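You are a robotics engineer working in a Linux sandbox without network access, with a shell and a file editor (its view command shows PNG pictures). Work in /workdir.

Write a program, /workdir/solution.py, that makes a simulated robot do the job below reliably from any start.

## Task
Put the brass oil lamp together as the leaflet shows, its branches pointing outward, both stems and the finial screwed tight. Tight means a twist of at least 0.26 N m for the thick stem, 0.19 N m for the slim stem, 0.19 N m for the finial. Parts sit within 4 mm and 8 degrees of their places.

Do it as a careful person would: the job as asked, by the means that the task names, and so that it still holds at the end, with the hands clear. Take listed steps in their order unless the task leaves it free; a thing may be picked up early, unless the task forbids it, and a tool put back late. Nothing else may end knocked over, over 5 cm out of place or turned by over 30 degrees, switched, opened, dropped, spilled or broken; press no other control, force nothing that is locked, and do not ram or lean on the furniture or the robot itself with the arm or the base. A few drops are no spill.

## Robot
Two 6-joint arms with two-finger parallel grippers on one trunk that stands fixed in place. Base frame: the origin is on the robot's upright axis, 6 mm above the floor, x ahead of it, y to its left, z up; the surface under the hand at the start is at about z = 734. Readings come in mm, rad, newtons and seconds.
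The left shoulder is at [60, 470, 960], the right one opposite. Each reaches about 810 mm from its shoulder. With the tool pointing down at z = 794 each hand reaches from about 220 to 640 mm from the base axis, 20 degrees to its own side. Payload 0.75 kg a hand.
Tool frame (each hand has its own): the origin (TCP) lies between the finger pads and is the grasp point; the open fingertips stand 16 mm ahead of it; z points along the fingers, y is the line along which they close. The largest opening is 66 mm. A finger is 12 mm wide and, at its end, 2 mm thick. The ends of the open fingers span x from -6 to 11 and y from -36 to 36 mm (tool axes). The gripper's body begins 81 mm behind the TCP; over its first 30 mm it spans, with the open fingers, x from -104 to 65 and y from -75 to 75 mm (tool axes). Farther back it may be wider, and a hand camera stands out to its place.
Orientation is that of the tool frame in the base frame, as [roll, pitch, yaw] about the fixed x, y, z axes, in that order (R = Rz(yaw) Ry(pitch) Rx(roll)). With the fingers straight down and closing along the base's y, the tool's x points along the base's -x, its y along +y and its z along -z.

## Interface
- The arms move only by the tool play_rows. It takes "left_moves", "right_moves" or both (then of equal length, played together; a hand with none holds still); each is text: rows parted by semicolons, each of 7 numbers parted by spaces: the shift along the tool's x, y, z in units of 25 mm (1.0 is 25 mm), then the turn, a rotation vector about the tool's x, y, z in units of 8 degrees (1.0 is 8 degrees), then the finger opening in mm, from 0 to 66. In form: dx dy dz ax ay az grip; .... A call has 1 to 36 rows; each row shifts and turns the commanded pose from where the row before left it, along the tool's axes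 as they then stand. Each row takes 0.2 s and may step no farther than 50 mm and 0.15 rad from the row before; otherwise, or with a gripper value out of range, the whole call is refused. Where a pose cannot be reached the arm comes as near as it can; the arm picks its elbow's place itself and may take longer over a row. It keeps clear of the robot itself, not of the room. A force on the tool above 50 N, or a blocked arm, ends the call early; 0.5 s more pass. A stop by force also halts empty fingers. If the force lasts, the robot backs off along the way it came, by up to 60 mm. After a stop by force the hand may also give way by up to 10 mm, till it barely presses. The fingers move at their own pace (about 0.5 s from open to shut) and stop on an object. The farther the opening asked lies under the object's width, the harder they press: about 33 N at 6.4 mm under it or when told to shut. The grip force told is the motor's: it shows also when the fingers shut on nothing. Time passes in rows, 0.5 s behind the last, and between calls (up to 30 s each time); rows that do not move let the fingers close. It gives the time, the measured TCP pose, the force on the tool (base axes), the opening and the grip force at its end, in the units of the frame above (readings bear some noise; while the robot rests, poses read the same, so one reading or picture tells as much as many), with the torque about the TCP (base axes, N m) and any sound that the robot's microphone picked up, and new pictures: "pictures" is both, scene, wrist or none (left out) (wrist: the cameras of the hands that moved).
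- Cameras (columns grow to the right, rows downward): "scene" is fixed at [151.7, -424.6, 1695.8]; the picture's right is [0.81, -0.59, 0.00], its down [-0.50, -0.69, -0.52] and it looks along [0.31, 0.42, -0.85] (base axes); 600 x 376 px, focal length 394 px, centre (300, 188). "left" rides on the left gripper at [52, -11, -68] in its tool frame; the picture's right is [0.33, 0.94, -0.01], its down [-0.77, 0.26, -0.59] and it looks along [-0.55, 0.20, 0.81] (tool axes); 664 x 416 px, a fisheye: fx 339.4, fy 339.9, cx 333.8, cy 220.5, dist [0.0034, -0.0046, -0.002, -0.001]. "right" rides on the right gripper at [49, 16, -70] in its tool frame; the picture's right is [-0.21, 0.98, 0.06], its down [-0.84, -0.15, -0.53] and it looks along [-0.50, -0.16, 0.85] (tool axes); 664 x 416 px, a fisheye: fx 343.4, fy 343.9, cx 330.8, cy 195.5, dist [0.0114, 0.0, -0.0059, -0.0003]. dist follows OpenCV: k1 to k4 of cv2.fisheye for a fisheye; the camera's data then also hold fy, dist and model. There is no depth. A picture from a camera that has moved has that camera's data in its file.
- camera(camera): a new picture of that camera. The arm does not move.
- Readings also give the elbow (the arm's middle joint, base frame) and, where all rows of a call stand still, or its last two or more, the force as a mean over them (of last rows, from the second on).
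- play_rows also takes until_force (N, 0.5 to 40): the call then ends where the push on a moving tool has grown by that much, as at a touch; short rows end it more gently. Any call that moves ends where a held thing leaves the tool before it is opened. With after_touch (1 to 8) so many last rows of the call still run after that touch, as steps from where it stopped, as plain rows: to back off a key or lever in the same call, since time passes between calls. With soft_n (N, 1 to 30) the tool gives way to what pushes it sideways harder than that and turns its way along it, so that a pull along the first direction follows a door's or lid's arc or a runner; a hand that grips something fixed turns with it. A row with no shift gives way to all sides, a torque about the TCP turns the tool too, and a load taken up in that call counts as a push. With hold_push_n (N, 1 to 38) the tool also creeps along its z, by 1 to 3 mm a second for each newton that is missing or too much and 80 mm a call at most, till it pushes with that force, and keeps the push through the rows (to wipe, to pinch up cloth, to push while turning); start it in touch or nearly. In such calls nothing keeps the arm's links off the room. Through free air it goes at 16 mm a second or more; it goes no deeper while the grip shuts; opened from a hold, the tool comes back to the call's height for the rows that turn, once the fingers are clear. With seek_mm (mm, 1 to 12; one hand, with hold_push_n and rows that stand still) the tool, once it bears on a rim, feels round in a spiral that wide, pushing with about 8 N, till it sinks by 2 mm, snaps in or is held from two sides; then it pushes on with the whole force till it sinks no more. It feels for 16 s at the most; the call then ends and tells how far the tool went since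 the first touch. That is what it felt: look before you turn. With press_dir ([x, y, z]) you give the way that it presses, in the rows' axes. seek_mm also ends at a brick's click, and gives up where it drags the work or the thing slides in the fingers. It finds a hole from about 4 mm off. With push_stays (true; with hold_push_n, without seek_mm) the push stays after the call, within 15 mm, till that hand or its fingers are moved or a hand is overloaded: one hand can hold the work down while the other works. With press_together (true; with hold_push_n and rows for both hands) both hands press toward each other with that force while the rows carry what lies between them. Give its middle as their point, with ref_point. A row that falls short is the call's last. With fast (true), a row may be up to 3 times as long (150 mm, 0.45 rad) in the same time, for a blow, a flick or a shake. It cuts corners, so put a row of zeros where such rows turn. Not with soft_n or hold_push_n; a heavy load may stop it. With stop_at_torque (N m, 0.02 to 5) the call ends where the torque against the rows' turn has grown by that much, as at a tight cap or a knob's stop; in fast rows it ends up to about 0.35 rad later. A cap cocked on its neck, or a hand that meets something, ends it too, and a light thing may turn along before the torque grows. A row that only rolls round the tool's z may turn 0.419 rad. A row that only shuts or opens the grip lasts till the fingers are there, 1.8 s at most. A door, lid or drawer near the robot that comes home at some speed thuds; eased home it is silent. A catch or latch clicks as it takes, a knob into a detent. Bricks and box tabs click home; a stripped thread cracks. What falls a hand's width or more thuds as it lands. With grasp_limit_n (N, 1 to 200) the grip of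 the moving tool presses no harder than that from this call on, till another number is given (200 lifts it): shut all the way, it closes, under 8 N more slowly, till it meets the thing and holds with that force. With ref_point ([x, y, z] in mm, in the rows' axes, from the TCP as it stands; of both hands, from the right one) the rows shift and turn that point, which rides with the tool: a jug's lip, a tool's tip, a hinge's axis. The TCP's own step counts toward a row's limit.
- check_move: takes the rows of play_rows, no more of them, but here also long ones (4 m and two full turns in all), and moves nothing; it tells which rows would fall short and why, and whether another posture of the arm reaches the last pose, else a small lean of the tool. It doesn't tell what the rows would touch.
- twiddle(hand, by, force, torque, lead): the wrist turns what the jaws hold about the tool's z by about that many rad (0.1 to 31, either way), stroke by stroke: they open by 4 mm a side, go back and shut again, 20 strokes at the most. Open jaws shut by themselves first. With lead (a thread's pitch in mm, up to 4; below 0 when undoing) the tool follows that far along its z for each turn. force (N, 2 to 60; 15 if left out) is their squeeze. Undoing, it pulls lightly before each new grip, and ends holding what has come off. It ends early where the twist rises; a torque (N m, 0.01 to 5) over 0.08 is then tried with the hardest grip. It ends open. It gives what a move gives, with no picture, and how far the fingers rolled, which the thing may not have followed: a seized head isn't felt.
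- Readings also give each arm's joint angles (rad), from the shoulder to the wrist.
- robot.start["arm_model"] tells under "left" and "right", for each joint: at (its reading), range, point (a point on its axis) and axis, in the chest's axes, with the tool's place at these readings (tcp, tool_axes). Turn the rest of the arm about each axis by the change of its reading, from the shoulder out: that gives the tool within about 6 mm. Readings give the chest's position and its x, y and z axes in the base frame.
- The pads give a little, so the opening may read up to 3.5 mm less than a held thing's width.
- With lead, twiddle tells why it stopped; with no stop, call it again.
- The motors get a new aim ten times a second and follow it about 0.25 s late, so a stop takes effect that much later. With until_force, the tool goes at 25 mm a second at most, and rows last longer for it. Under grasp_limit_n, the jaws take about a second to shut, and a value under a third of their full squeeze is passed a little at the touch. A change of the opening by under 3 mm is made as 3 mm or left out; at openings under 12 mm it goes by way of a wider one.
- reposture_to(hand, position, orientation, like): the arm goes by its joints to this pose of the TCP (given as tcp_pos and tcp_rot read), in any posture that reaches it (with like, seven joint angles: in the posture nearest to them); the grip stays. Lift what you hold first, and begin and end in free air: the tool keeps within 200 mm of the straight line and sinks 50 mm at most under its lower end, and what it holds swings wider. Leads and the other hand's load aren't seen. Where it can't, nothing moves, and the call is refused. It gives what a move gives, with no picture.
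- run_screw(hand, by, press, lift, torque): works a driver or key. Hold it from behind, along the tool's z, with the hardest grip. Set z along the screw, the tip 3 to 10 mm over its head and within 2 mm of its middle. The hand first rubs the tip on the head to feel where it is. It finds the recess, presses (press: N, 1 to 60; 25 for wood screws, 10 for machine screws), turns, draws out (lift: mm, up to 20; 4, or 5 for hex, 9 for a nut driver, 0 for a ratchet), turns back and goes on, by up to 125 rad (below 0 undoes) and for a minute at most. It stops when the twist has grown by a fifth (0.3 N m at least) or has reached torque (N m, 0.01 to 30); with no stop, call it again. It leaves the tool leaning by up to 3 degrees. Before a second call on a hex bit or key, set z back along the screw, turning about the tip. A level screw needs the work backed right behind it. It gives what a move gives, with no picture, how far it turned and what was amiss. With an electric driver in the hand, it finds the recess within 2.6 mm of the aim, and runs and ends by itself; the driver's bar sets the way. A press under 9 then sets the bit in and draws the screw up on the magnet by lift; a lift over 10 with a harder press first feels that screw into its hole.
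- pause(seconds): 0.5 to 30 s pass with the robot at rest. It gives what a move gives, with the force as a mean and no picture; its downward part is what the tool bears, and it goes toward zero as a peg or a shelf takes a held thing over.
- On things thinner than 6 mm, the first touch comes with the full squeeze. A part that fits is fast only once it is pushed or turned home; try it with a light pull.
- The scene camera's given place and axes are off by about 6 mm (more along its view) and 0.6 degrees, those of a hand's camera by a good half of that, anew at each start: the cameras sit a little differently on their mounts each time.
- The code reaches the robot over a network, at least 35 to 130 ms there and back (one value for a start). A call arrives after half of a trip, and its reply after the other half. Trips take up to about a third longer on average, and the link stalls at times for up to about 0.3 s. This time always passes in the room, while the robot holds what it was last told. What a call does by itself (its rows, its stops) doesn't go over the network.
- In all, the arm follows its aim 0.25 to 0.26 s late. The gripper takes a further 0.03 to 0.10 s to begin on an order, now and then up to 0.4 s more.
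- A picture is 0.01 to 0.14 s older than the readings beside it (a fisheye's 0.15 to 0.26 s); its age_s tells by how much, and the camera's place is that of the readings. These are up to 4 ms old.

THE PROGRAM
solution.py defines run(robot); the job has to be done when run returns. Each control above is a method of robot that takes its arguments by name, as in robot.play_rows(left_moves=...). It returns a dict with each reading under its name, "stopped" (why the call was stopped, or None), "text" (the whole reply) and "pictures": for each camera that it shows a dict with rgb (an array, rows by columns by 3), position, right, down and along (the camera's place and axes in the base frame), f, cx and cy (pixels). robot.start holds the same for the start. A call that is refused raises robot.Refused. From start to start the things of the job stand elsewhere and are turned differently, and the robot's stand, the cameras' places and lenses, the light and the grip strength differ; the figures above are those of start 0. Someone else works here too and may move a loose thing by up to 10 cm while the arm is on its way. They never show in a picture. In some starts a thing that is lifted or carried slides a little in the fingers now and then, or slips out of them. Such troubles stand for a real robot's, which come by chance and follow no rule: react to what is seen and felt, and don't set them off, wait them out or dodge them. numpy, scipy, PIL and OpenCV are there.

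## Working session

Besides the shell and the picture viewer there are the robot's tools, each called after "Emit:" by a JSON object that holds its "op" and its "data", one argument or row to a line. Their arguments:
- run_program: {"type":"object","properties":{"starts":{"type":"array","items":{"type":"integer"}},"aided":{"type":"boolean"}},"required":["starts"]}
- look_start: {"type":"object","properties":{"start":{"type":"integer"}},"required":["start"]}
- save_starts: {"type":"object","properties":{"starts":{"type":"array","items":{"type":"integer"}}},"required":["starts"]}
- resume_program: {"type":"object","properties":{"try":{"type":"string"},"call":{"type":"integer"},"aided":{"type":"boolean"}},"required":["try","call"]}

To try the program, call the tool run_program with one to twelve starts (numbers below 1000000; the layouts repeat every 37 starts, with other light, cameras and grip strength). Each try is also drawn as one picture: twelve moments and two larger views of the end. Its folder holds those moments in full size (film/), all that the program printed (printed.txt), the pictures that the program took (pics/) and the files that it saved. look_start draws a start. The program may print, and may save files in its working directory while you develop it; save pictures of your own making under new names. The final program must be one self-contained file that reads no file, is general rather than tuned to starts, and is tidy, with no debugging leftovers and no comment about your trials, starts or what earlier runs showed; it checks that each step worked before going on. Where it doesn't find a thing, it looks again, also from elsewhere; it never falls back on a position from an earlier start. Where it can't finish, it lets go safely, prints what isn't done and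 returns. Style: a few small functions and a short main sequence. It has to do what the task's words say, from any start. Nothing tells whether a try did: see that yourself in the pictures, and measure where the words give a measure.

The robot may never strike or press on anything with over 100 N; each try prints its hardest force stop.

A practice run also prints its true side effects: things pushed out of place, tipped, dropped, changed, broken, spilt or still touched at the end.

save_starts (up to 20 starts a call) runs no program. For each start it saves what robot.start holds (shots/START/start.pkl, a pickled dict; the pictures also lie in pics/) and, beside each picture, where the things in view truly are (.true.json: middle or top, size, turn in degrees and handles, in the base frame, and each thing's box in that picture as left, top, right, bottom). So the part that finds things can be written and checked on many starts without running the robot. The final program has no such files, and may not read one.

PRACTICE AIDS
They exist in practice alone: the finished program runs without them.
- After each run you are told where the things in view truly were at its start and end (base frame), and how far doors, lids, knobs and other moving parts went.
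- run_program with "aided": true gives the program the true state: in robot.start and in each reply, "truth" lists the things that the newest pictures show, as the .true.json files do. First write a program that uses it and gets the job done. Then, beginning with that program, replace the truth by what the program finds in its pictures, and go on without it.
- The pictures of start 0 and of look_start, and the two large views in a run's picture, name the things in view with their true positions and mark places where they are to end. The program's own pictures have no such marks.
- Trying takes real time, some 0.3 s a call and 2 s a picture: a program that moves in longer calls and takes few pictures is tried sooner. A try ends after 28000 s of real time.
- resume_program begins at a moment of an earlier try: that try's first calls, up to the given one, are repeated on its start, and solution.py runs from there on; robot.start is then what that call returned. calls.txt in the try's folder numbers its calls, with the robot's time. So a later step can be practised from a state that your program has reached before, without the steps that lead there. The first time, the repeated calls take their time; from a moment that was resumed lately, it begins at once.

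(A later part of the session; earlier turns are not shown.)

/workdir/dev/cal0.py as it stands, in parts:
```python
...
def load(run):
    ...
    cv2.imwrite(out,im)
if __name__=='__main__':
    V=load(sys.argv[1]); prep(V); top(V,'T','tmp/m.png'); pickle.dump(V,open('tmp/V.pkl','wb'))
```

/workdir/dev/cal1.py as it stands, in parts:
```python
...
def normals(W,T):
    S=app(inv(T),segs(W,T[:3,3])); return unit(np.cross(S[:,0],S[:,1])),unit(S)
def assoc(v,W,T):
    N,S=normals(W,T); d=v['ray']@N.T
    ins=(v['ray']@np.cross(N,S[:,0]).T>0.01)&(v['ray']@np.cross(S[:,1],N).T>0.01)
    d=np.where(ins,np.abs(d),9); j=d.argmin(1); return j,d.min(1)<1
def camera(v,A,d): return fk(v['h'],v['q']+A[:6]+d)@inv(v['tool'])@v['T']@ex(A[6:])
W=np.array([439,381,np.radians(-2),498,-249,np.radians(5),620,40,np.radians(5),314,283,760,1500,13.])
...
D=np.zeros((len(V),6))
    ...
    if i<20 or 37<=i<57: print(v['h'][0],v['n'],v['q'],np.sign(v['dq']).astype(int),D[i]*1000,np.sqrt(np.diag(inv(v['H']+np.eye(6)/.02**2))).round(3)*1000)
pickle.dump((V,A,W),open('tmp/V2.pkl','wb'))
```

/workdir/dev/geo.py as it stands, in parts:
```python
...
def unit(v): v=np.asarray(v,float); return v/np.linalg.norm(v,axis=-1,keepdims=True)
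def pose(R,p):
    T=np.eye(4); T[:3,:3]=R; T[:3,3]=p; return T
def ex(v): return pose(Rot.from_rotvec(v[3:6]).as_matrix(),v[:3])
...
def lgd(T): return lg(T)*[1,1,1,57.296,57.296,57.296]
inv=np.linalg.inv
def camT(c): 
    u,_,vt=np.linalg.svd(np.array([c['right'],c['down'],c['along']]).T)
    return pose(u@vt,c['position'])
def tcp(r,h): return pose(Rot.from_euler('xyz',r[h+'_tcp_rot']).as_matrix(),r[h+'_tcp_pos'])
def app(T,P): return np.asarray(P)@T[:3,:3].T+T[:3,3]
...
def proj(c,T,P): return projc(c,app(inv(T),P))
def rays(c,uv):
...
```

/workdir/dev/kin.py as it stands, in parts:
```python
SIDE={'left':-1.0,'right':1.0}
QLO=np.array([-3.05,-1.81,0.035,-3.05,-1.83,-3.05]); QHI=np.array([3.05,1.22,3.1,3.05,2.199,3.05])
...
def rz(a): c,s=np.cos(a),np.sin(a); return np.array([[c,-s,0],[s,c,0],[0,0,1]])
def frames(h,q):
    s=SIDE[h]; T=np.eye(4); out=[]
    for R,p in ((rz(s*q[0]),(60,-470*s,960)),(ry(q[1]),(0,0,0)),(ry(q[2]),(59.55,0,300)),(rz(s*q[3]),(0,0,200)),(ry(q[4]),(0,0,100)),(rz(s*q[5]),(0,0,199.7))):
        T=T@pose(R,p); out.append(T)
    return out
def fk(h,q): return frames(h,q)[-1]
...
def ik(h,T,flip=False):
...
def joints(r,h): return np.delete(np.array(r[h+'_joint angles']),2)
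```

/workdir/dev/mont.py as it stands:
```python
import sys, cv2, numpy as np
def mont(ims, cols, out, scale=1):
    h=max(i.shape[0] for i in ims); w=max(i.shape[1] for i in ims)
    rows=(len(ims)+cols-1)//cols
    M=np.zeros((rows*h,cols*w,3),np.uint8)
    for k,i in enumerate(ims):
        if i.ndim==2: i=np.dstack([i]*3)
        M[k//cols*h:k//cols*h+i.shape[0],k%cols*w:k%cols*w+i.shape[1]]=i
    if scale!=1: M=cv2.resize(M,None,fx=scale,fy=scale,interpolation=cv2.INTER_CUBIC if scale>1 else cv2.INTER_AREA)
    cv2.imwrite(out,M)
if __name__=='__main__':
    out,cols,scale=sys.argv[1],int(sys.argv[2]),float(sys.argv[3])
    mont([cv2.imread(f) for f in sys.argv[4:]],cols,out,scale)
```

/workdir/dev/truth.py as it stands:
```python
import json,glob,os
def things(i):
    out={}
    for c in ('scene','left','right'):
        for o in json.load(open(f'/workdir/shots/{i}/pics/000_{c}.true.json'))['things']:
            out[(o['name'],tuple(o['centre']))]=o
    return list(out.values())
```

```bash
cd /workdir; cat > dev/cal2.py <<'E'
from cal0 import *
V,A0,W1=pickle.load(open('tmp/V2.pkl','rb'))
src=open('dev/cal1.py').read(); exec(src[src.index('Z=734'):src.index('def camera')])
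for v in V:
    v['uv']=v['uv'][~v['brass']]
    j,ok=assoc(v,W1,v['Tt']); r=(v['ray']*normals(W1,v['Tt'])[0][j]).sum(1)*340; ok&=np.abs(r)<1
    v['uv']=v['uv'][ok]; v['j']=j[ok]
    F=frames(v['h'],v['q']); ms=[(1,app(F[1],[20,0,200]),.8),(2,app(F[2],[0,0,120]),.4),(3,app(F[3],[0,0,50]),.4),(4,app(F[4],[0,0,50]),.2),(5,app(F[5],[-10,0,-100]),.6)]
    ax=[F[k][:3,1] if k in(1,2,4) else F[k][:3,2]*SIDE[v['h']] for k in range(6)]
    v['tau']=np.array([sum(np.cross(p-F[k][:3,3],[0,0,-9.8e-3*m])@ax[k] for l,p,m in ms if l>=k) for k in range(6)])
G=dict(off=[.05]*6,mount=[3]*3+[.006]*3,intr=[.02,.02,4,4],k=[.01],base=[10]*3+[.02]*3,gain=[.03]*6,sin=[.03]*12,grav=[.02]*6,back=[.01]*6,link=[3,3,3,.01,.01,.01]*5,sin2=[.01]*12)
def camera(v,a,d):
    q=v['q']+a['off']
    if 'gain' in a: q=q+a['gain']*(v['q']-[0,.3,1.7,0,1.2,0])
    if 'sin' in a: q=q+a['sin'][:6]*np.sin(v['q'])+a['sin'][6:]*np.cos(v['q'])
    if 'sin2' in a: q=q+a['sin2'][:6]*np.sin(2*v['q'])+a['sin2'][6:]*np.cos(2*v['q'])
    if 'grav' in a: q=q+a['grav']*v['tau']
    if 'back' in a: q=q+a['back']*np.sign(v['dq'])
    if 'link' in a:
        F=frames(v['h'],q); T=F[0]
        for k in range(5): T=T@ex(a['link'][6*k:6*k+6])@inv(F[k])@F[k+1]
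    else: T=fk(v['h'],q)
    T=T@ex(d)@inv(v['tool'])@v['T']@ex(a['mount'])
    if 'base' in a:
        S=pose(np.eye(3),[60,-470*SIDE[v['h']],960]); T=S@ex(a['base'])@inv(S)@T
    c=dict(v['c'])
    if 'intr' in a: c['f']*=1+a['intr'][0]; c['fy']*=1+a['intr'][1]; c['cx']+=a['intr'][2]; c['cy']+=a['intr'][3]
    if 'k' in a: c['dist']=c['dist']+[a['k'][0],0,0,0]
    return T,c
def fit(names,sd=(.01,1e-5),show=False):
    sA=np.concatenate([G[k] for k in names]); m=len(sA); cut=np.cumsum([len(G[k]) for k in names])[:-1]
    W0=np.array([439,381,np.radians(-2),498,-249,np.radians(5),620,40,np.radians(5),314,283,760,1500,13.]); W=W1.copy(); sW=np.array([.3,.3,.01,.3,.3,.01,100,100,.1,5,5,100,100,1])
    A={h:np.r_[A0[h],np.zeros(m-12)] for h in SIDE}; D=np.zeros((len(V),6))
    for it in range(4):
        n=14+2*m+6*len(V); x=np.r_[W-W0,A['left'],A['right'],D.ravel()]; s=np.r_[sW,sA,sA,np.tile(np.repeat(sd,3),len(V))]
        H=np.diag(1/s**2); g=x/s**2; rs=[]
        for i,v in enumerate(V):
            def f(p):
                T,c=camera(v,dict(zip(names,np.split(p[14:-6],cut))),p[-6:]); return (rays(c,v['uv'])*normals(p[:14],T)[0][v['j']]).sum(1)*c['f']
            p=np.r_[W,A[v['h']],D[i]]; r=f(p)
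            if it in(0,2): v['J']=np.array([(f(p+e)-r)/1e-5 for e in np.eye(len(p))*1e-5]).T
            J=v['J']; idx=np.r_[:14,np.arange(m)+14+m*(v['h']=='right'),np.arange(6)+14+2*m+6*i]
            H[np.ix_(idx,idx)]+=J.T@J*2; g[idx]+=J.T@r*2; rs+=list(r)
        dx=-np.linalg.solve(H,g); W+=dx[:14]; A['left']+=dx[14:14+m]; A['right']+=dx[14+m:14+2*m]; D+=dx[14+2*m:].reshape(-1,6)
    print(names,'rms %.3f'%np.sqrt(np.mean(np.square(rs))),W[[9,10,13]],'D',D.std(0)*[1,1,1,57,57,57])
    if show:
      sg=np.sqrt(np.diag(inv(H)))
      for hi,h in enumerate(SIDE):
        for k,a,e in zip(names,np.split(A[h],cut),np.split(sg[14+hi*m:14+hi*m+m],cut)): sc=np.where(np.array(G[k])<1,1000,1); print('   ',h,k,(a*sc).round(1),'+-',(e*sc).round(1))
    return A,D
if __name__=='__main__':
    b=['off','mount']
    for e in ([],['intr'],['base'],['gain'],['sin'],['grav'],['back'],['intr','base'],['intr','sin'],['intr','sin','base'],['intr','sin','grav','back'],['intr','base','grav','back']): fit(b+e)
    fit(b+['intr','base','sin','grav','back'],show=True)
E
time python3 dev/cal2.py
```

```text
['off', 'mount'] rms 0.533 [313.06 281.79  11.11] D [0.01 0.01 0.01 0.   0.   0.  ]
['off', 'mount', 'intr'] rms 0.528 [313.11 281.82  11.12] D [0.01 0.01 0.01 0.   0.   0.  ]
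['off', 'mount', 'base'] rms 0.499 [313.32 281.9   10.91] D [0.01 0.01 0.01 0.   0.   0.  ]
['off', 'mount', 'gain'] rms 0.510 [313.26 281.99  10.95] D [0.01 0.01 0.01 0.   0.   0.  ]
['off', 'mount', 'sin'] rms 0.485 [313.17 281.87  11.1 ] D [0.01 0.01 0.01 0.   0.   0.  ]
['off', 'mount', 'grav'] rms 0.508 [313.27 281.91  10.95] D [0.01 0.01 0.01 0.   0.   0.  ]
['off', 'mount', 'back'] rms 0.526 [313.07 281.82  11.11] D [0.01 0.01 0.01 0.   0.   0.  ]
['off', 'mount', 'intr', 'base'] rms 0.494 [313.34 281.86  10.9 ] D [0.01 0.01 0.01 0.   0.   0.  ]
['off', 'mount', 'intr', 'sin'] rms 0.481 [313.17 281.84  11.12] D [0.01 0.01 0.01 0.   0.   0.  ]
['off', 'mount', 'intr', 'sin', 'base'] rms 0.456 [313.66 282.08  11.05] D [0.01 0.01 0.   0.   0.   0.  ]
['off', 'mount', 'intr', 'sin', 'grav', 'back'] rms 0.460 [313.06 281.75  11.17] D [0.01 0.01 0.   0.   0.   0.  ]
['off', 'mount', 'intr', 'base', 'grav', 'back'] rms 0.468 [313.57 282.02  10.67] D [0.01 0.01 0.01 0.   0.   0.  ]
['off', 'mount', 'intr', 'base', 'sin', 'grav', 'back'] rms 0.426 [313.04 281.47  10.85] D [0.01 0.01 0.   0.   0.   0.  ]
    left off [ 12.1 -12.8   8.1 -48.6 -30.3  17.9] +- [18.6  1.8  1.   0.3  0.4  5.9]
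    left mount [-1.4  4.4  2.   9.5 -0.5 -2.6] +- [0.3 0.1 0.1 0.6 3.5 4.8]
    left intr [-2.  -2.4 -0.8 -1.5] +- [0.3 0.3 0.3 0.2]
    left base [-6.7 -0.2 -3.4  1.3  0.6 -2.8] +- [ 0.4  0.4  0.2  0.2  0.4 18.6]
    left sin [  1.7 -23.1  -2.8  -3.1   2.4   0.    0.2  -2.6   1.3  -0.9   0.5   0.5] +- [0.3 1.7 0.6 0.5 0.3 0.2 0.5 1.1 0.4 0.3 0.3 0.1]
    left grav [ 0.   3.9 -3.8 -6.9 -2.1 -9. ] +- [20.   0.3  0.2  1.   0.5  4.9]
    left back [ 0.2  0.1 -0.4  0.3 -0.2  0.5] +- [0.1 0.1 0.1 0.1 0.1 0.1]
    right off [ -5.1   0.2  -0.3 -35.4  -9.1  24.3] +- [18.6  1.4  1.1  0.3  0.5  5.9]
    right mount [-0.   0.6  9.   0.6 -1.3  7.4] +- [0.3 0.1 0.1 0.6 3.1 5. ]
    right intr [-1.9 -1.6 -0.9 -0.1] +- [0.3 0.3 0.2 0.2]
    right base [-2.   1.4 -3.8 -3.9  2.1 -0.8] +- [ 0.4  0.4  0.2  0.3  0.5 18.6]
    right sin [ 4.7  2.  -0.1 -1.5 -4.   0.1 12.9 -2.4  4.   2.1  4.   0.6] +- [0.4 1.3 0.5 0.5 0.4 0.1 0.6 0.9 0.4 0.3 0.3 0.1]
    right grav [ 0.  -0.6 -0.2 -2.5 -8.6 -2.1] +- [20.   0.2  0.2  0.9  0.6  4.8]
    right back [-0.1 -0.1 -0.1 -0.2  0.2 -0.4] +- [0.  0.  0.  0.1 0.  0.1]
real	0m26.919s
user	0m39.874s
sys	0m0.124s
```

```bash
cd /workdir
cat > tmp/a.py <<'E'
import sys; sys.path.insert(0,'dev')
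from cal2 import *
tips={'left':[(208.5,132,-1),(204.6,162,-1),(425.5,198.5,1),(411.6,224,1)],'right':[(215.4,176.8,-1),(227.8,203,-1),(456.4,136,1),(456.4,169,1)]}
for names,sd in ((['off','mount'],(.01,1e-5)),(['off','mount','intr','base','grav'],(1,.002)),(['off','mount','intr','base','grav','link'],(1,.002))):
    A,D=fit(names,sd,show=True)
    for h in SIDE:
        v=[v for v in V if v['h']==h][0]; M=inv(v['tool'])@v['T']@ex(A[h][6:12])
        d=rays(v['c'],np.array(tips[h])[:,:2])@M[:3,:3].T
        print(h,(M[:3,3]+d*((np.array(tips[h])[:,2]*33-M[1,3])/d[:,1])[:,None]).round(1).tolist())
    pickle.dump((names,A,D),open('tmp/A%d.pkl'%len(names),'wb'))
E
python3 tmp/a.py
```

```text
['off', 'mount'] rms 0.533 [313.06 281.79  11.11] D [0.01 0.01 0.01 0.   0.   0.  ]
    left off [ 18.7  10.5 -10.7 -49.5 -30.4  14.2] +- [0.2 0.2 0.2 0.1 0.1 5.8]
    left mount [-1.5  3.9  1.9  5.3  3.6 -5.1] +- [0.3 0.  0.1 0.1 3.4 4.7]
    right off [  3.1   9.2  -9.7 -34.4 -12.4   9.9] +- [0.1 0.2 0.2 0.1 0.1 5.8]
    right mount [ 0.7  0.5  9.2  1.3 -6.  20. ] +- [0.3 0.  0.  0.4 3.1 5. ]
left [[8.3, -33.0, 15.8], [-2.3, -33.0, 17.5], [8.7, 33.0, 15.3], [-1.0, 33.0, 14.8]]
right [[8.5, -33.0, 16.4], [-0.9, -33.0, 17.0], [9.0, 33.0, 12.7], [-1.5, 33.0, 15.0]]
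['off', 'mount', 'intr', 'base', 'grav'] rms 0.209 [310.46 278.88  11.78] D [0.65 0.63 0.63 0.06 0.07 0.06]
    left off [ 14.5  -0.6  -8.7 -48.3 -30.5  20.6] +- [18.6  3.3  3.4  0.7  0.8  6. ]
    left mount [-1.2  4.5  3.7  6.4 -1.3 -1.1] +- [0.3 0.2 0.5 0.9 3.6 4.8]
    left intr [-0.4 -0.6 -0.5 -0.1] +- [0.5 0.5 0.3 0.3]
    left base [-6.8 -1.2 -2.4  1.8 -0.5 -2.3] +- [ 0.6  0.6  0.7  0.7  1.9 18.6]
    left grav [  0.    0.2   1.4  -0.3  -2.1 -12. ] +- [20.   0.3  0.9  2.9  2.6 12.8]
    right off [  6.8  -5.6  -3.6 -33.6 -12.   29.3] +- [18.6  3.8  3.6  1.   1.   6. ]
    right mount [-0.1  1.2 10.5 -0.2  4.7  3.3] +- [0.3 0.2 0.5 0.8 3.2 5.1]
    right intr [-1.3 -1.6  0.3  0.4] +- [0.5 0.5 0.3 0.2]
    right base [-2.1  3.1 -3.4 -3.1  0.6  1.1] +- [ 0.7  0.7  0.7  1.1  2.1 18.6]
    right grav [ 0.   0.3  0.8  0.8 -2.2  4.8] +- [20.   0.2  0.9  3.1  2.2 13.9]
left [[6.2, -33.0, 18.8], [-4.4, -33.0, 20.2], [7.6, 33.0, 15.6], [-2.0, 33.0, 15.2]]
right [[6.8, -33.0, 16.4], [-2.8, -33.0, 17.3], [7.5, 33.0, 15.1], [-2.8, 33.0, 16.6]]
['off', 'mount', 'intr', 'base', 'grav', 'link'] rms 0.208 [309.76 278.29  11.81] D [0.53 0.46 0.54 0.06 0.07 0.06]
    left off [ 12.9  -2.4  -3.8 -43.9 -27.   19.2] +- [20.5 16.8 14.4 13.7 13.3 11.5]
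    left mount [-1.2  4.8  2.8  6.3 -1.5 -1.3] +- [0.4 1.3 1.8 0.9 3.6 4.8]
    left intr [-0.5 -0.6 -0.6 -0. ] +- [0.5 0.5 0.4 0.3]
    left base [-4.4 -2.1 -3.   2.9  0.3 -2.1] +- [ 1.   0.8  3.3  1.2  2.1 18.6]
    left grav [  0.    0.2  -0.1  -1.5   0.1 -13.8] +- [20.   0.3  1.2  3.2  3.2 13.3]
    left link [ 2.4  0.2 -0.3  1.2 -0.1 -0.5 -0.6  0.2 -2.9  0.8 -0.1  0.4  0.9  0.2 -1.9  3.9 -0.2  1.8 -0.4  0.1 -1.9 -2.  -1.5  1.8 -0.2  0.1 -0.5  1.  -1.1 -0.8] +- [1.5 2.5 2.9 2.3 9.8 9.8 2.8 2.5 1.  1.3 9.8 1.8 1.2 2.5 2.2 1.8 9.8 9.8 1.1 2.1 2.2 1.4 9.4 9.8 0.6 2.1 2.2 1.1 9.8 9.8]
    right off [  6.3  -2.   -2.8 -31.7 -11.   27.6] +- [20.5 16.9 14.4 13.7 13.4 11.5]
    right mount [-0.4  3.8  5.5 -0.1  4.5  3.2] +- [0.4 1.1 1.9 0.8 3.2 5.1]
    right intr [-1.6 -1.9  0.3  0.4] +- [0.5 0.5 0.3 0.2]
    right base [ 1.   4.8 -3.3 -2.7  1.7  1. ] +- [ 1.2  1.   3.3  1.8  2.4 18.6]
    right grav [ 0.   0.2 -0.6  0.  -1.8  0.6] +- [20.   0.3  1.1  3.5  2.6 14.3]
    right link [ 1.3  0.2 -0.3  0.2 -0.1  0.3 -0.7  0.2 -3.7 -0.6 -0.1 -0.8  0.3  0.2 -1.6  0.3 -0.1 -1.3  0.4  0.  -1.6 -0.3 -0.1 -1.3  0.4  0.   3.  -0.5 -0.4  1.1] +- [1.6 2.5 2.9 2.6 9.8 9.8 2.8 2.5 1.1 1.4 9.8 1.9 1.2 2.5 2.2 1.9 9.8 9.8 1.2 2.1 2.2 1.5 9.4 9.8 0.6 2.1 2.2 1.2 9.8 9.8]
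left [[6.9, -33.0, 17.2], [-3.7, -33.0, 18.6], [7.7, 33.0, 15.1], [-2.0, 33.0, 14.7]]
right [[7.1, -33.0, 11.0], [-2.4, -33.0, 11.9], [8.1, 33.0, 9.1], [-2.1, 33.0, 10.6]]
```

```bash
cd /workdir; cat > dev/views0.py <<'E'
import sys; sys.path.insert(0,'dev')
from cal2 import *
names,A,D=pickle.load(open('tmp/A2.pkl','rb'))
def calT(h,tool,T): return fk(h,ik(h,tool)+A[h][:6])@inv(tool)@T@ex(A[h][6:12])
C4=[]
for n,k,r in pickle.load(open('runs/004_start0/log.pkl','rb')):
    if n!='camera': last=r
    elif ik(k['camera'],tcp(last,k['camera'])) is not None:
        h=k['camera']; c=r['pictures'][h]; C4.append(dict(h=h,c=c,T=calT(h,tcp(last,h),camT(c))))
C5=[dict(h=v['h'],c=v['c'],T=calT(v['h'],v['tool'],v['T'])) for v in V]
pickle.dump((C4,C5),open('tmp/C.pkl','wb'))
E
python3 dev/views0.py; cat > dev/rect.py <<'E'
import sys; sys.path.insert(0,'dev')
from geo import *
from mont import mont
def rect(v,o,ex_,ey_,xr,yr,k=7,s=1.0,gain=1.3):
    X,Y=np.meshgrid(np.arange(xr[0],xr[1],1/k),np.arange(yr[1],yr[0],-1/k))
    uv=proj(v['c'],v['T'],np.array(o)+s*(X[...,None]*ex_+Y[...,None]*ey_)).astype(np.float32)
    im=cv2.remap(v['c']['rgb'][...,::-1],uv[...,0],uv[...,1],cv2.INTER_CUBIC); im=(255*(im/255.)**(1/gain)).astype(np.uint8)
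    for x in range(int(np.ceil(xr[0]/10))*10,int(xr[1]),10):
        cv2.putText(im,str(x),(int((x-xr[0])*k)-8,12),0,.4,(255,255,255))
    for y in range(int(np.ceil(yr[0]/10))*10,int(yr[1]),10):
        cv2.putText(im,str(y),(0,int((yr[1]-y)*k)+4),0,.4,(255,255,255))
    for x in range(int(np.ceil(xr[0]/5))*5,int(xr[1]),5):
        for y in range(int(np.ceil(yr[0]/5))*5,int(yr[1]),5):
            cv2.circle(im,(int((x-xr[0])*k),int((yr[1]-y)*k)),1+(x%10==0 and y%10==0),(255,255,0),-1)
    return im
E
cat > tmp/a.py <<'E'
import sys; sys.path.insert(0,'dev')
from rect import *
C4,C5=pickle.load(open('tmp/C.pkl','rb'))
def near(p): return min(C4,key=lambda v:np.linalg.norm(v['T'][:2,3]-np.array(p[:2])+[20,0]))
ims=[]
for p,a in [((298,405,765),75),((439,349,760),-53),((397,276,759),-150),((498,-422,742),178),((484,-286,755),-79),((417,498,771),-5)]:
    a=np.radians(a); e=np.array([np.cos(a),np.sin(a),0])
    ims.append(rect(near(p),p,e,np.cross([0,0,1],e),(-58,58),(-32,32),s=1.047))
mont(ims,2,'tmp/m.png')
E
python3 tmp/a.py
```

```text
(no output)
```

View /workdir/tmp/m.png

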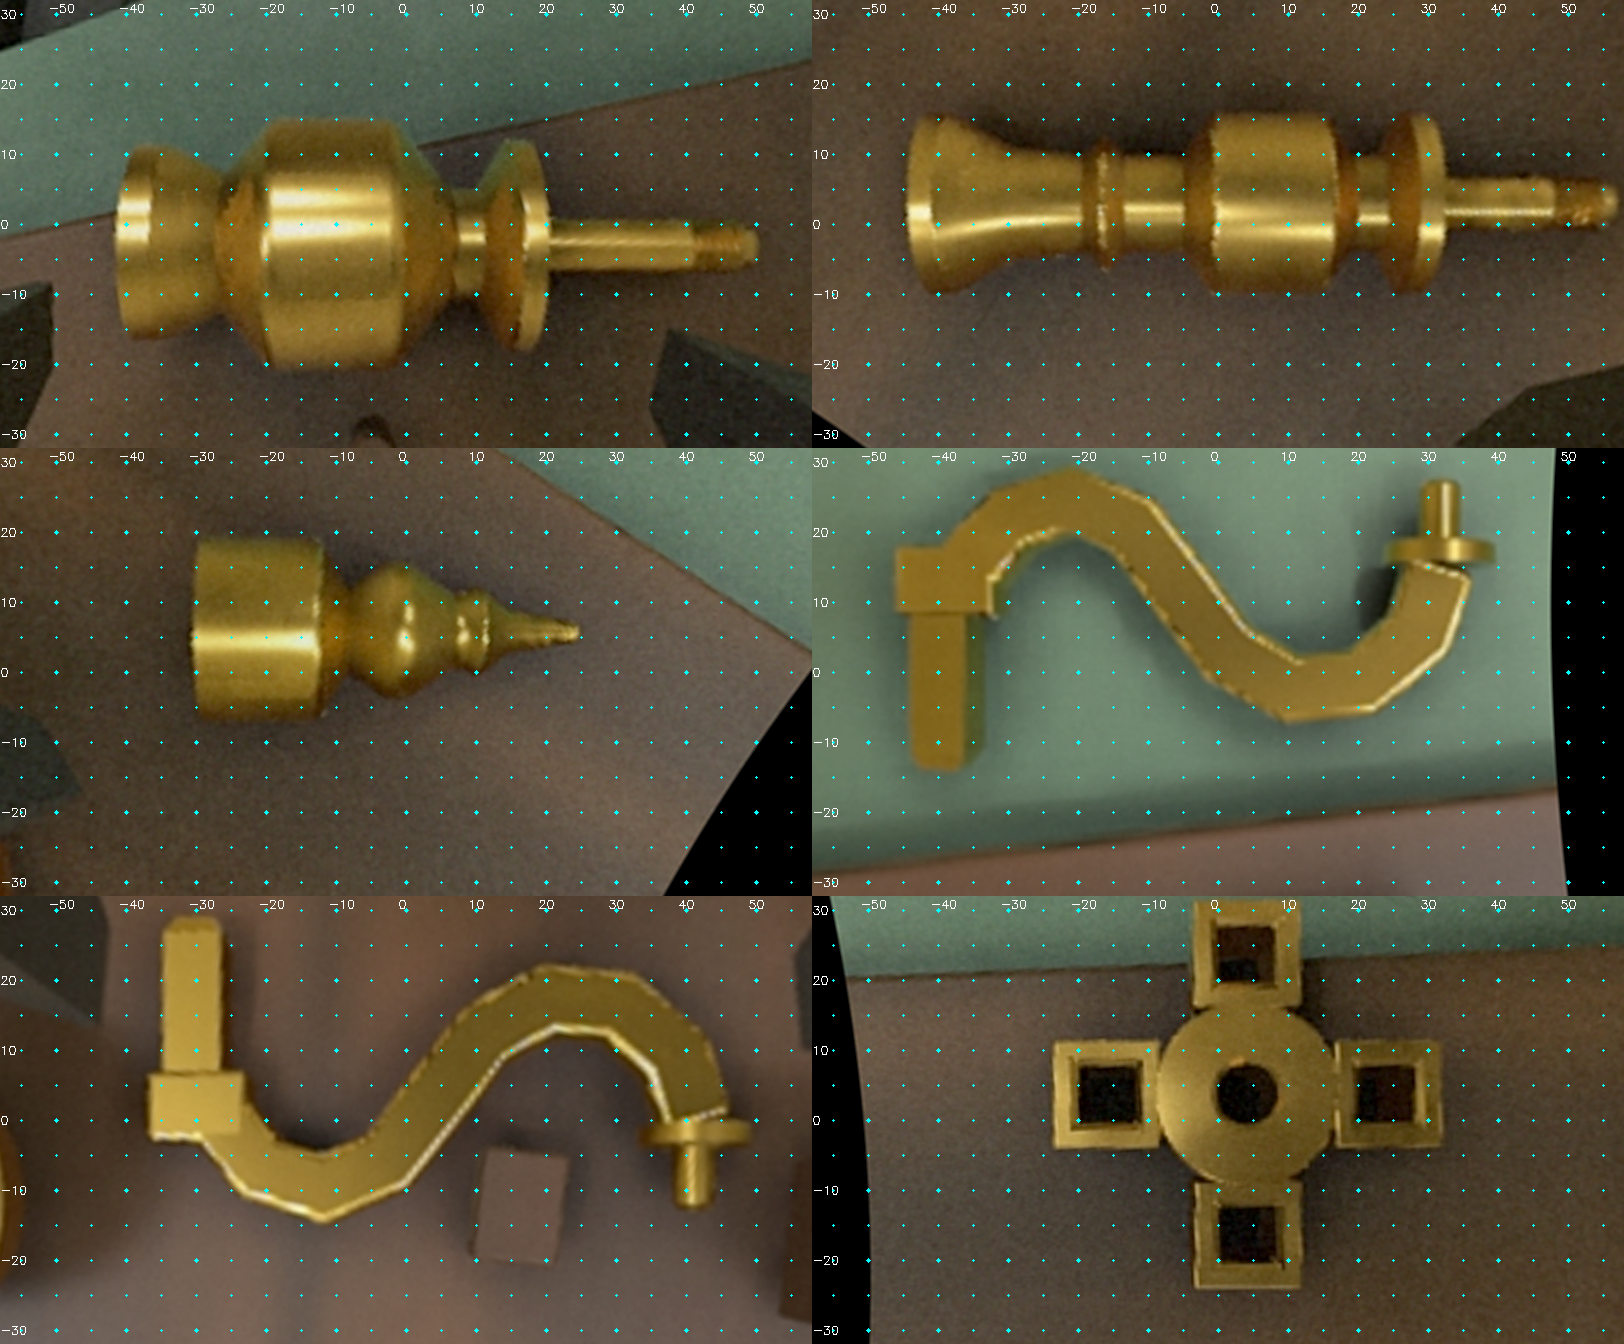

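```bash
cd /workdir
cat > tmp/a.py <<'E'
import sys; sys.path.insert(0,'dev')
from cal2 import *
A,D=fit(['off','mount','base'],(.5,.001),show=True)
open('dev/cal_s0.py','w').write('CAL='+repr({h:A[h].round(5).tolist() for h in A})+'\n')
E1=np.array([v['q']-v['cmd'] for v in V if v['dq'].any()]); tau=np.array([v['tau'] for v in V if v['dq'].any()]); sg=np.array([np.sign(v['dq']) for v in V if v['dq'].any()])
for j in range(6):
    X=np.c_[tau[:,j],sg[:,j],np.ones(len(sg))]; c=np.linalg.lstsq(X,E1[:,j],rcond=None)[0]; print(j,c*1000,(E1[:,j]-X@c).std()*1000,tau[:,j].std())
E
python3 tmp/a.py; python3 -c "
import sys,os; sys.path.insert(0,'dev')
from truth import *
for i in range(25):
    print(i,' | '.join('%s %d %d y%d'%(o['name'][:9],*o['centre'][:2],o['yaw']) for o in things(i) if 'board' in o['name'] or 'foot' in o['name']))
"
```

```text
['off', 'mount', 'base'] rms 0.221 [311.45 279.85  11.77] D [0.51 0.48 0.51 0.04 0.04 0.05]
    left off [ 14.4   4.1  -7.2 -48.5 -29.9  21.4] +- [18.6  1.1  0.8  0.3  0.4  5.9]
    left mount [-1.1  4.4  3.1  6.1 -0.3 -0.6] +- [0.3 0.1 0.3 0.3 3.5 4.8]
    left base [-7.5 -0.4 -1.9  1.5 -1.6 -2.3] +- [ 0.4  0.5  0.3  0.4  0.7 18.6]
    right off [  7.    0.3  -5.2 -33.5 -11.2  30.3] +- [18.6  1.3  0.9  0.4  0.5  5.9]
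    right mount [-0.1  0.9  9.9  0.5  4.2  2.6] +- [0.3 0.1 0.2 0.4 3.1 5. ]
    right base [-3.   1.8 -2.4 -3.2  0.   1.1] +- [ 0.5  0.5  0.4  0.5  0.8 18.6]
0 [ 0.   -3.74  0.07] 2.366381445781079 0.0
1 [ 2.27 -9.61  3.18] 4.752126833296702 1.6091548468968044
2 [ 2.48 -7.06 -1.43] 4.568064336991492 0.4332797472411158
3 [ 8.88 -2.35  0.23] 3.7291628330817956 0.20363126067606313
4 [ 8.13 -1.53 -0.34] 4.033192329470964 0.21153993048744985
5 [38.31 -4.94  0.59] 4.955542650635155 0.022776669138028928
0 lamp foot 482 23 y-68 | stem boar 439 381 y-92
1 lamp foot 564 -11 y11 | stem boar 501 277 y-97
2 lamp foot 521 -46 y152 | branch bo 445 -329 y-107
3 lamp foot 446 85 y133 | stem boar 510 354 y-99
4 lamp foot 464 30 y153 | stem boar 483 -287 y-85
5 lamp foot 514 -37 y32 | branch bo 433 332 y101
6 lamp foot 522 -104 y140 | stem boar 529 301 y-96
7 lamp foot 439 56 y-134 | stem boar 460 342 y-81
8 lamp foot 488 43 y25 | stem boar 489 331 y-76
9 lamp foot 623 -134 y-43 | branch bo 521 -428 y-84
10 lamp foot 497 76 y170 | branch bo 491 -277 y-76
11 lamp foot 500 12 y-88 | stem boar 479 318 y-89
12 lamp foot 375 68 y180 | stem boar 475 342 y-92
13 lamp foot 563 2 y144 | branch bo 492 -345 y-97
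14 lamp foot 625 108 y45 | branch bo 539 -179 y-85
15 lamp foot 449 119 y102 | branch bo 475 -171 y-80
16 lamp foot 561 -2 y-47 | branch bo 539 -358 y-104
17 lamp foot 562 -14 y-135 | stem boar 532 343 y-105
18 lamp foot 438 -121 y54 | branch bo 423 -468 y-92
19 lamp foot 566 33 y-170 | stem boar 539 362 y-98
20 lamp foot 629 -132 y-145 | branch bo 529 -392 y-87
21 lamp foot 538 -50 y-34 | branch bo 440 -354 y-93
22 lamp foot 573 -86 y102 | branch bo 477 -396 y-95
23 lamp foot 413 -139 y51 | branch bo 456 -420 y-95
24 lamp foot 549 -119 y-14 | stem boar 487 233 y-88
```

```bash
cd /workdir; cat > dev/base2.py <<'E'
def sag(h,q):
    F=frames(h,q); ms=[(1,app(F[1],[20,0,200]),.8),(2,app(F[2],[0,0,120]),.4),(3,app(F[3],[0,0,50]),.4),(4,app(F[4],[0,0,50]),.2),(5,app(F[5],[-10,0,-100]),.6)]
    ax=[F[k][:3,1] if k in(1,2,4) else F[k][:3,2]*SIDE[h] for k in range(6)]
    return np.array([sum(np.cross(p-F[k][:3,3],[0,0,-9.8e-3*m])@ax[k] for l,p,m in ms if l>=k) for k in range(6)])*[0,2.7e-3,2.1e-3,8e-3,8e-3,30e-3]
def tool(p,z,y):
    z=unit(z); y=unit(np.array(y)-z*(z@np.array(y,float))); return pose(np.array([np.cross(y,z),y,z]).T,p)
def sh(T,d): T=T.copy(); T[:3,3]+=d; return T
DN=[0,0,-1]
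class B:
    def __init__(s,robot):
        s.r=robot; s.last=robot.start; s.log=[]; s.truth=robot.start.get('truth',[])
        s.base={h:pose(np.eye(3),[60,-470*SIDE[h],960])@ex(CAL[h][12:])@pose(np.eye(3),[-60,470*SIDE[h],-960]) for h in SIDE}
        s.cmd={}; s.grip={h:66 if s.last[h+'_gripper_force']<3 else 0 for h in SIDE}; s.views=[]
        s.mount={'left':ex(np.r_[53.12,-11.84,-68.75,np.radians([-31.62,-21.46,68.36])])@ex(CAL['left'][6:12]),'right':ex(np.r_[48.98,14.94,-72.6,np.radians([-19.65,-30.57,98.03])])@ex(CAL['right'][6:12])}
        for h in SIDE: s.sync(h)
    def q(s,h):
        q=joints(s.last,h); p=ik(h,tcp(s.last,h),q[4]<0)
        return p if p is not None and np.abs(p-q).max()<.01 else q
    def sync(s,h): q=s.q(h); s.cmd[h]=fk(h,q-sag(h,q))
    def T(s,h): q=s.q(h); return s.base[h]@fk(h,q+CAL[h][:6])@inv(fk(h,q))@tcp(s.last,h)
    def solve(s,h,T,flip=None):
        q=ik(h,inv(s.base[h])@T,s.q(h)[4]<0 if flip is None else flip)
        if q is None: return None
        q=q-CAL[h][:6]
        return q if (q>QLO+.02).all() and (q<QHI-.02).all() else None
    def call(s,name,say=False,**k):
        r=getattr(s.r,name)(**k)
        if 'left_tcp_pos' in r: s.last=r
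        if r['stopped']: print('STOP',r['stopped'])
        if say: print('  >>',name,' | '.join(l for l in r['text'].split('\n') if not l.startswith(('left_','right_','chest','left joints','right joints'))))
        for h,c in r.get('pictures',{}).items():
            s.views.append(dict(h=h,c=c,T=s.T(h)@inv(tcp(s.last,h))@camT(c)@ex(CAL[h][6:12]) if h in SIDE else camT(c),tools={g:s.T(g) for g in SIDE},truth=r.get('truth'),last={k:v for k,v in s.last.items() if k!='pictures'}))
            s.truth=r.get('truth')
        return r
    def thing(s,name,near=None):
        L=[o for o in s.truth if name in o['name']]
        return min(L,key=lambda o:np.linalg.norm(np.array(o['centre'][:2])-near)) if near is not None else L[0] if L else None
    def show(s,*names):
        for o in s.truth:
            if any(n in o['name'] for n in names): print('   ',o['name'],o['centre'],o['yaw'],o['tilt'])
    def state(s,h,tag=''):
        r=s.last; print(tag,h,s.T(h)[:3,3],'z',s.T(h)[:3,2],'F',r[h+'_contact_force'],'M',r[h+'_wrist_torque'],'w',r[h+'_gripper_width'],r[h+'_gripper_force'],'t',r['clock'])
    def rows(s,h,Ts,still=0,**k):
        Ts=[s.cmd[h]]+Ts+[(Ts or [s.cmd[h]])[-1]]*still
        rows=[' '.join('%.5f'%v for v in [*(lgd(inv(a)@b)/[25,25,25,8,8,8]),s.grip[h]]) for a,b in zip(Ts,Ts[1:])]; s.cmd[h]=Ts[-1]
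        for i in range(0,len(rows),36):
            r=s.call('play_rows',**{h+'_moves':';'.join(rows[i:i+36])},**k)
            if r['stopped']: break
        if r['stopped'] or 'hold_push_n' in k or 'soft_n' in k: s.sync(h)
        return r
    def go(s,h,T,flip=None,**k):
        q=s.solve(h,T,flip); assert q is not None,('unreachable',T); q=q-sag(h,q); q0=ik(h,s.cmd[h],s.q(h)[4]<0)
        n=int(np.ceil(max(np.abs(q-q0)[:3].sum()/0.06,np.abs(q-q0).sum()/0.14,1e-6)))
        return s.rows(h,[fk(h,q0+(q-q0)*(i+1)/n) for i in range(n)],still=2,**k)
    def line(s,h,T,step=15,still=1,**k):
        A=s.T(h); d=T[:3,3]-A[:3,3]; w=Rot.from_matrix(T[:3,:3]@A[:3,:3].T).as_rotvec(); C=s.cmd[h]
        n=int(np.ceil(max(np.linalg.norm(d)/step,np.linalg.norm(w)/.1,1e-6)))
        return s.rows(h,[pose(Rot.from_rotvec(w*t).as_matrix()@C[:3,:3],C[:3,3]+d*t) for t in np.arange(1,n+1)/n],still=still,**k)
    def fine(s,h,T,tol=.8,n=8):
        g=s.solve(h,T); es=[]
        for i in range(n):
            e=np.linalg.norm((s.T(h)[:3,3]-T[:3,3])*[1,1,.5]); es.append(e)
            if e<tol: break
            s.rows(h,[fk(h,ik(h,s.cmd[h],g[4]<0)+(g-s.q(h)))],still=1)
        print('  fine',np.array(es))
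    def jaw(s,h,w,**k): s.grip[h]=w; return s.rows(h,[],still=3,**k)
    def look(s,h,at,d,dist,rolls=np.arange(-3,3.2,.2)):
        z=unit(d); x=unit(np.cross([1,0,0.3],z)); best=None
        for a in rolls:
            T=pose(np.array([x,np.cross(z,x),z]).T@rz(a),np.array(at)-dist*z)@inv(s.mount[h]); q=s.solve(h,T)
            low=app(T,[[0,36,16],[0,-36,16],[65,75,-81],[65,-75,-81],[-104,30,-81],[-104,-30,-81],[0,0,-260]])[:,2].min()
            if q is not None and low>790 and abs(q[4])>.2:
                c=np.abs(q-s.q(h)).sum()
                if best is None or c<best[0]: best=(c,T)
        if best is None: print('no view',at,d); return
        s.go(h,best[1]); return s.pic(h)
    def pic(s,h): return s.call('camera',camera=h)
    def save(s): pickle.dump(s.views,open('views.pkl','wb'))
E
cat > dev/mk.sh <<'E'
cat dev/geo.py dev/kin.py dev/cal_s0.py dev/base2.py - > solution.py
cat >> solution.py <<'F'
def run(robot):
    b=B(robot)
    try: main(b)
    finally: b.save()
F
E
sh dev/mk.sh <<'E'
def main(b):
    L,R='left','right'
    b.go(R,tool([380,-250,950],DN,[0,1,0]))
    z=[.15,-.15,-1]; T=tool([482,23,798],z,[1,1,0])
    b.grip[L]=40; b.go(L,sh(T,[0,0,60])); b.look(R,[482,23,770],[.2,1,-.35],190)
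    b.line(L,T); b.fine(L,T); b.pic(L); b.pic(R)
    b.jaw(L,0); b.state(L,'grip')
    b.line(L,sh(T,[0,0,25]),step=4); b.state(L,'lift'); b.pic(R); b.show('foot')
    T2=sh(T,[-132,30,0]); b.line(L,sh(b.T(L),[-132,30,0]),step=8); b.state(L,'moved')
    b.line(L,sh(b.T(L),[0,0,-27]),step=3); b.state(L,'down'); b.jaw(L,40); b.line(L,sh(T2,[0,0,100])); b.pic(L); b.show('foot')
    f=np.array(b.thing('foot')['centre']); b.look(R,f+[0,0,20],[-.2,1,-.3],170)
    T=tool([561,451,770],DN,[0,1,0]); b.grip[L]=45; b.go(L,sh(T,[0,0,100])); b.line(L,sh(T,[0,0,20])); b.fine(L,sh(T,[0,0,20])); b.line(L,T,step=5); b.fine(L,T); b.pic(L)
    b.jaw(L,0); b.state(L,'grip'); G=inv(b.T(L))@pose(np.eye(3),[561,451,747]); b.line(L,sh(T,[0,0,100])); b.pic(L); b.show('drip'); b.state(L)
    P=pose(rz(-.8),[f[0],f[1],803])@inv(G); b.go(L,sh(P,[0,0,40])); b.line(L,P,step=8); b.fine(L,P); b.pic(L); b.pic(R); b.show('drip','foot')
    b.line(L,sh(b.T(L),[0,0,-40]),step=4,until_force=12,say=True); b.state(L,'down'); b.pic(R); b.show('drip','foot')
E
```

```text
(no output)
```

Emit:
{"op": "run_program", "data": {
  "starts": [0],
  "aided": true
}}

```text
start 0: the program ran to its end; ended at 84 s after 58 calls; force stops 0; side effects: lamp drip is still touched; picture: runs/006_start0/film.png
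truly, at the start (base frame, mm): lamp foot middle [482.0, 23.0, 766.0], turned -68.0 degrees; drip dish middle [561.0, 451.0, 757.0], turned 36.0 degrees; lamp hub middle [417.0, 498.0, 759.0], turned -95.0 degrees; spouted oil dish middle [569.0, 333.0, 757.0], turned -70.0 degrees; lamp branch middle [359.0, -287.0, 752.0], turned 5.0 degrees; oil cup middle [357.0, -231.0, 763.0], turned -176.0 degrees; lamp branch middle [484.0, -286.0, 753.0], turned -79.0 degrees; oil cup middle [448.0, -210.0, 763.0], turned 23.0 degrees; lamp branch middle [498.0, -422.0, 741.0], turned 178.0 degrees; oil cup middle [522.0, -144.0, 763.0], turned 25.0 degrees; lamp branch middle [584.0, -301.0, 753.0], turned 83.0 degrees; oil cup middle [587.0, -180.0, 763.0], turned -43.0 degrees; thick stem middle [298.0, 405.0, 765.0], turned 165.0 degrees; slim stem middle [439.0, 349.0, 760.0], turned 37.0 degrees; finial middle [397.0, 276.0, 758.0], turned -60.0 degrees; stem board middle [439.0, 381.0, 746.0], turned -92.0 degrees
truly, at the end (base frame, mm): lamp foot middle [353.0, 60.0, 766.0], turned -62.0 degrees; drip dish middle [361.0, 51.0, 807.0], turned -7.0 degrees; lamp hub middle [417.0, 498.0, 759.0], turned -95.0 degrees; spouted oil dish middle [569.0, 333.0, 757.0], turned -70.0 degrees; lamp branch middle [359.0, -287.0, 752.0], turned 5.0 degrees; lamp branch middle [484.0, -286.0, 753.0], turned -79.0 degrees; oil cup middle [448.0, -210.0, 763.0], turned 23.0 degrees; lamp branch middle [498.0, -422.0, 741.0], turned 178.0 degrees; oil cup middle [522.0, -144.0, 763.0], turned 25.0 degrees; lamp branch middle [584.0, -301.0, 753.0], turned 83.0 degrees; oil cup middle [587.0, -180.0, 763.0], turned -43.0 degrees; thick stem middle [298.0, 405.0, 765.0],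 turned 165.0 degrees; slim stem middle [439.0, 349.0, 760.0], turned 37.0 degrees; finial middle [397.0, 276.0, 758.0], turned -60.0 degrees; branch board middle [498.0, -249.0, 755.0], turned -85.0 degrees; stem board middle [439.0, 381.0, 746.0], turned -92.0 degrees
  fine [3.18 1.45 2.87 2.42 3.07 4.08 2.04 1.34]
grip left [483.04  22.95 799.94] z [ 0.15 -0.15 -0.98] F [0.9, -0.8, -1.2] M [-0.07, -0.11, -0.05] w 7.6 33.4 t 29.8
lift left [476.27  30.18 800.5 ] z [ 0.11 -0.11 -0.99] F [-7.2, 6.7, -11.5] M [-0.15, -0.04, -0.06] w 7.6 32.9 t 31.8
    lamp foot [475.0, 32.0, 767.0] -68.0 0
moved left [353.13  65.   799.44] z [ 0.12 -0.11 -0.99] F [14.7, -16.5, -16.9] M [0.02, 0.02, -0.04] w 7.6 32.8 t 36.0
down left [353.78  59.82 799.83] z [ 0.14 -0.15 -0.98] F [5.1, -4.9, -0.4] M [0.22, 0.15, -0.06] w 7.6 33.6 t 38.6
    lamp foot [353.0, 60.0, 766.0] -62.0 0
  fine [3.13 2.59 1.57 1.15 1.   1.12 1.12 1.33]
  fine [7.61 1.4  1.89 1.64 0.71]
grip left [560.84 451.14 768.94] z [-0.  0. -1.] F [-2.5, 1.5, -1.0] M [0.0, 0.1, -0.04] w 27.4 32.7 t 66.0
    drip dish [560.0, 450.0, 843.0] 37.0 2
 left [559.41 451.64 855.61] z [-0.03  0.   -1.  ] F [1.1, 0.2, -6.5] M [-0.04, -0.09, -0.05] w 27.4 33.2 t 68.2
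  fine [9.06 3.02 4.86 4.03 3.84 2.33 1.93 1.98]
    lamp foot [353.0, 60.0, 766.0] -62.0 0
    drip dish [357.0, 56.0, 810.0] -9.0 1
STOP stopped in row 7 (left hand): the force on the tool changed by as much as was asked; the commanded pose now lies on the row's line, as far along as the tool got
  >> play_rows clock: 84.1 | stopped in row 7 (left hand): the force on the tool changed by as much as was asked; the commanded pose now lies on the row's line, as far along as the tool got
down left [359.3   54.21 820.34] z [ 0.03 -0.04 -1.  ] F [1.8, -2.9, 1.4] M [-0.04, -0.1, 0.07] w 27.4 33.0 t 84.1
    lamp foot [353.0, 60.0, 766.0] -62.0 0
    drip dish [361.0, 51.0, 807.0] -7.0 3
```

```bash
cd /workdir
sh dev/mk.sh <<'E'
def main(b):
    q0={}
    for h in SIDE:
        b.go(h,tool([400,-SIDE[h]*130,880],DN,[0,1,0])); q0[h]=ik(h,b.cmd[h])
    out=[]
    def play(ds,tag):
        rows={}
        for h in SIDE:
            Ts=[b.cmd[h]]+[fk(h,q0[h]+np.array([1,1,-1,1,1,1])*d*1e-3) for d in ds]; b.cmd[h]=Ts[-1]
            rows[h+'_moves']=';'.join(' '.join('%.6f'%v for v in [*(lgd(inv(a)@c)/[25,25,25,8,8,8]),66]) for a,c in zip(Ts,Ts[1:]))
        b.call('play_rows',**rows); out.append((tag,ds[-1],{h:(b.q(h)-q0[h])*1e3*[1,1,-1,1,1,1] for h in SIDE},b.last,q0))
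    play([-20,-40,-40],'x'); play([-20,0,0],'x')
    for d in list(range(1,31))+list(range(29,-21,-1)): play([d],'step')
    for g in [0,0,0,0,.5,1,1.5,2,2.5,3,3.5,4,5,6,7,8]: play([g-20,g-45,g-45,g-30,g-15,g,g],'fast')
    for g in [0,0,0,0,.5,1,1.5,2,2.5,3,3.5,4,5,6,7,8]: play([g-20,g-45,g-45,g-30,g-20,g-14,g-10,g-7,g-5,g-3,g-2,g-1,g,g],'slow')
    for g in [0,0,0,0,.5,1,1.5,2,2.5,3,3.5,4,5,6,7,8]: play([g+a*(-1)**i for i,a in enumerate(np.linspace(24,0,25))],'dith')
    pickle.dump(out,open('out.pkl','wb'))
E
cat > tmp/a.py <<'E'
import sys,glob; sys.path.insert(0,'dev')
from geo import *
O=pickle.load(open(sorted(glob.glob('runs/*/out.pkl'))[-1],'rb'))
im=np.full((1500,1800,3),255,np.uint8)
for j in range(6):
  for h,c in (('left',(0,0,255)),('right',(255,0,0))):
    for i,o in enumerate(O):
        y0=j*250+140
        cv2.circle(im,(20+i*13,int(y0-3.5*o[1])),1,(0,0,0),-1); cv2.circle(im,(20+i*13,int(y0-3.5*(o[2][h][j]-[0,18,-7,0,0,0][j]))),3,c,-1)
cv2.imwrite('tmp/m.png',im)
np.set_printoptions(precision=1)
for t in ('fast','slow','dith'):
    for j in range(6): print(t,j,np.array([o[2]['left'][j]-o[1] for o in O if o[0]==t]),'%.2f'%np.std([o[2]['right'][j]-o[1] for o in O if o[0]==t]))
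E
```

```text
(no output)
```

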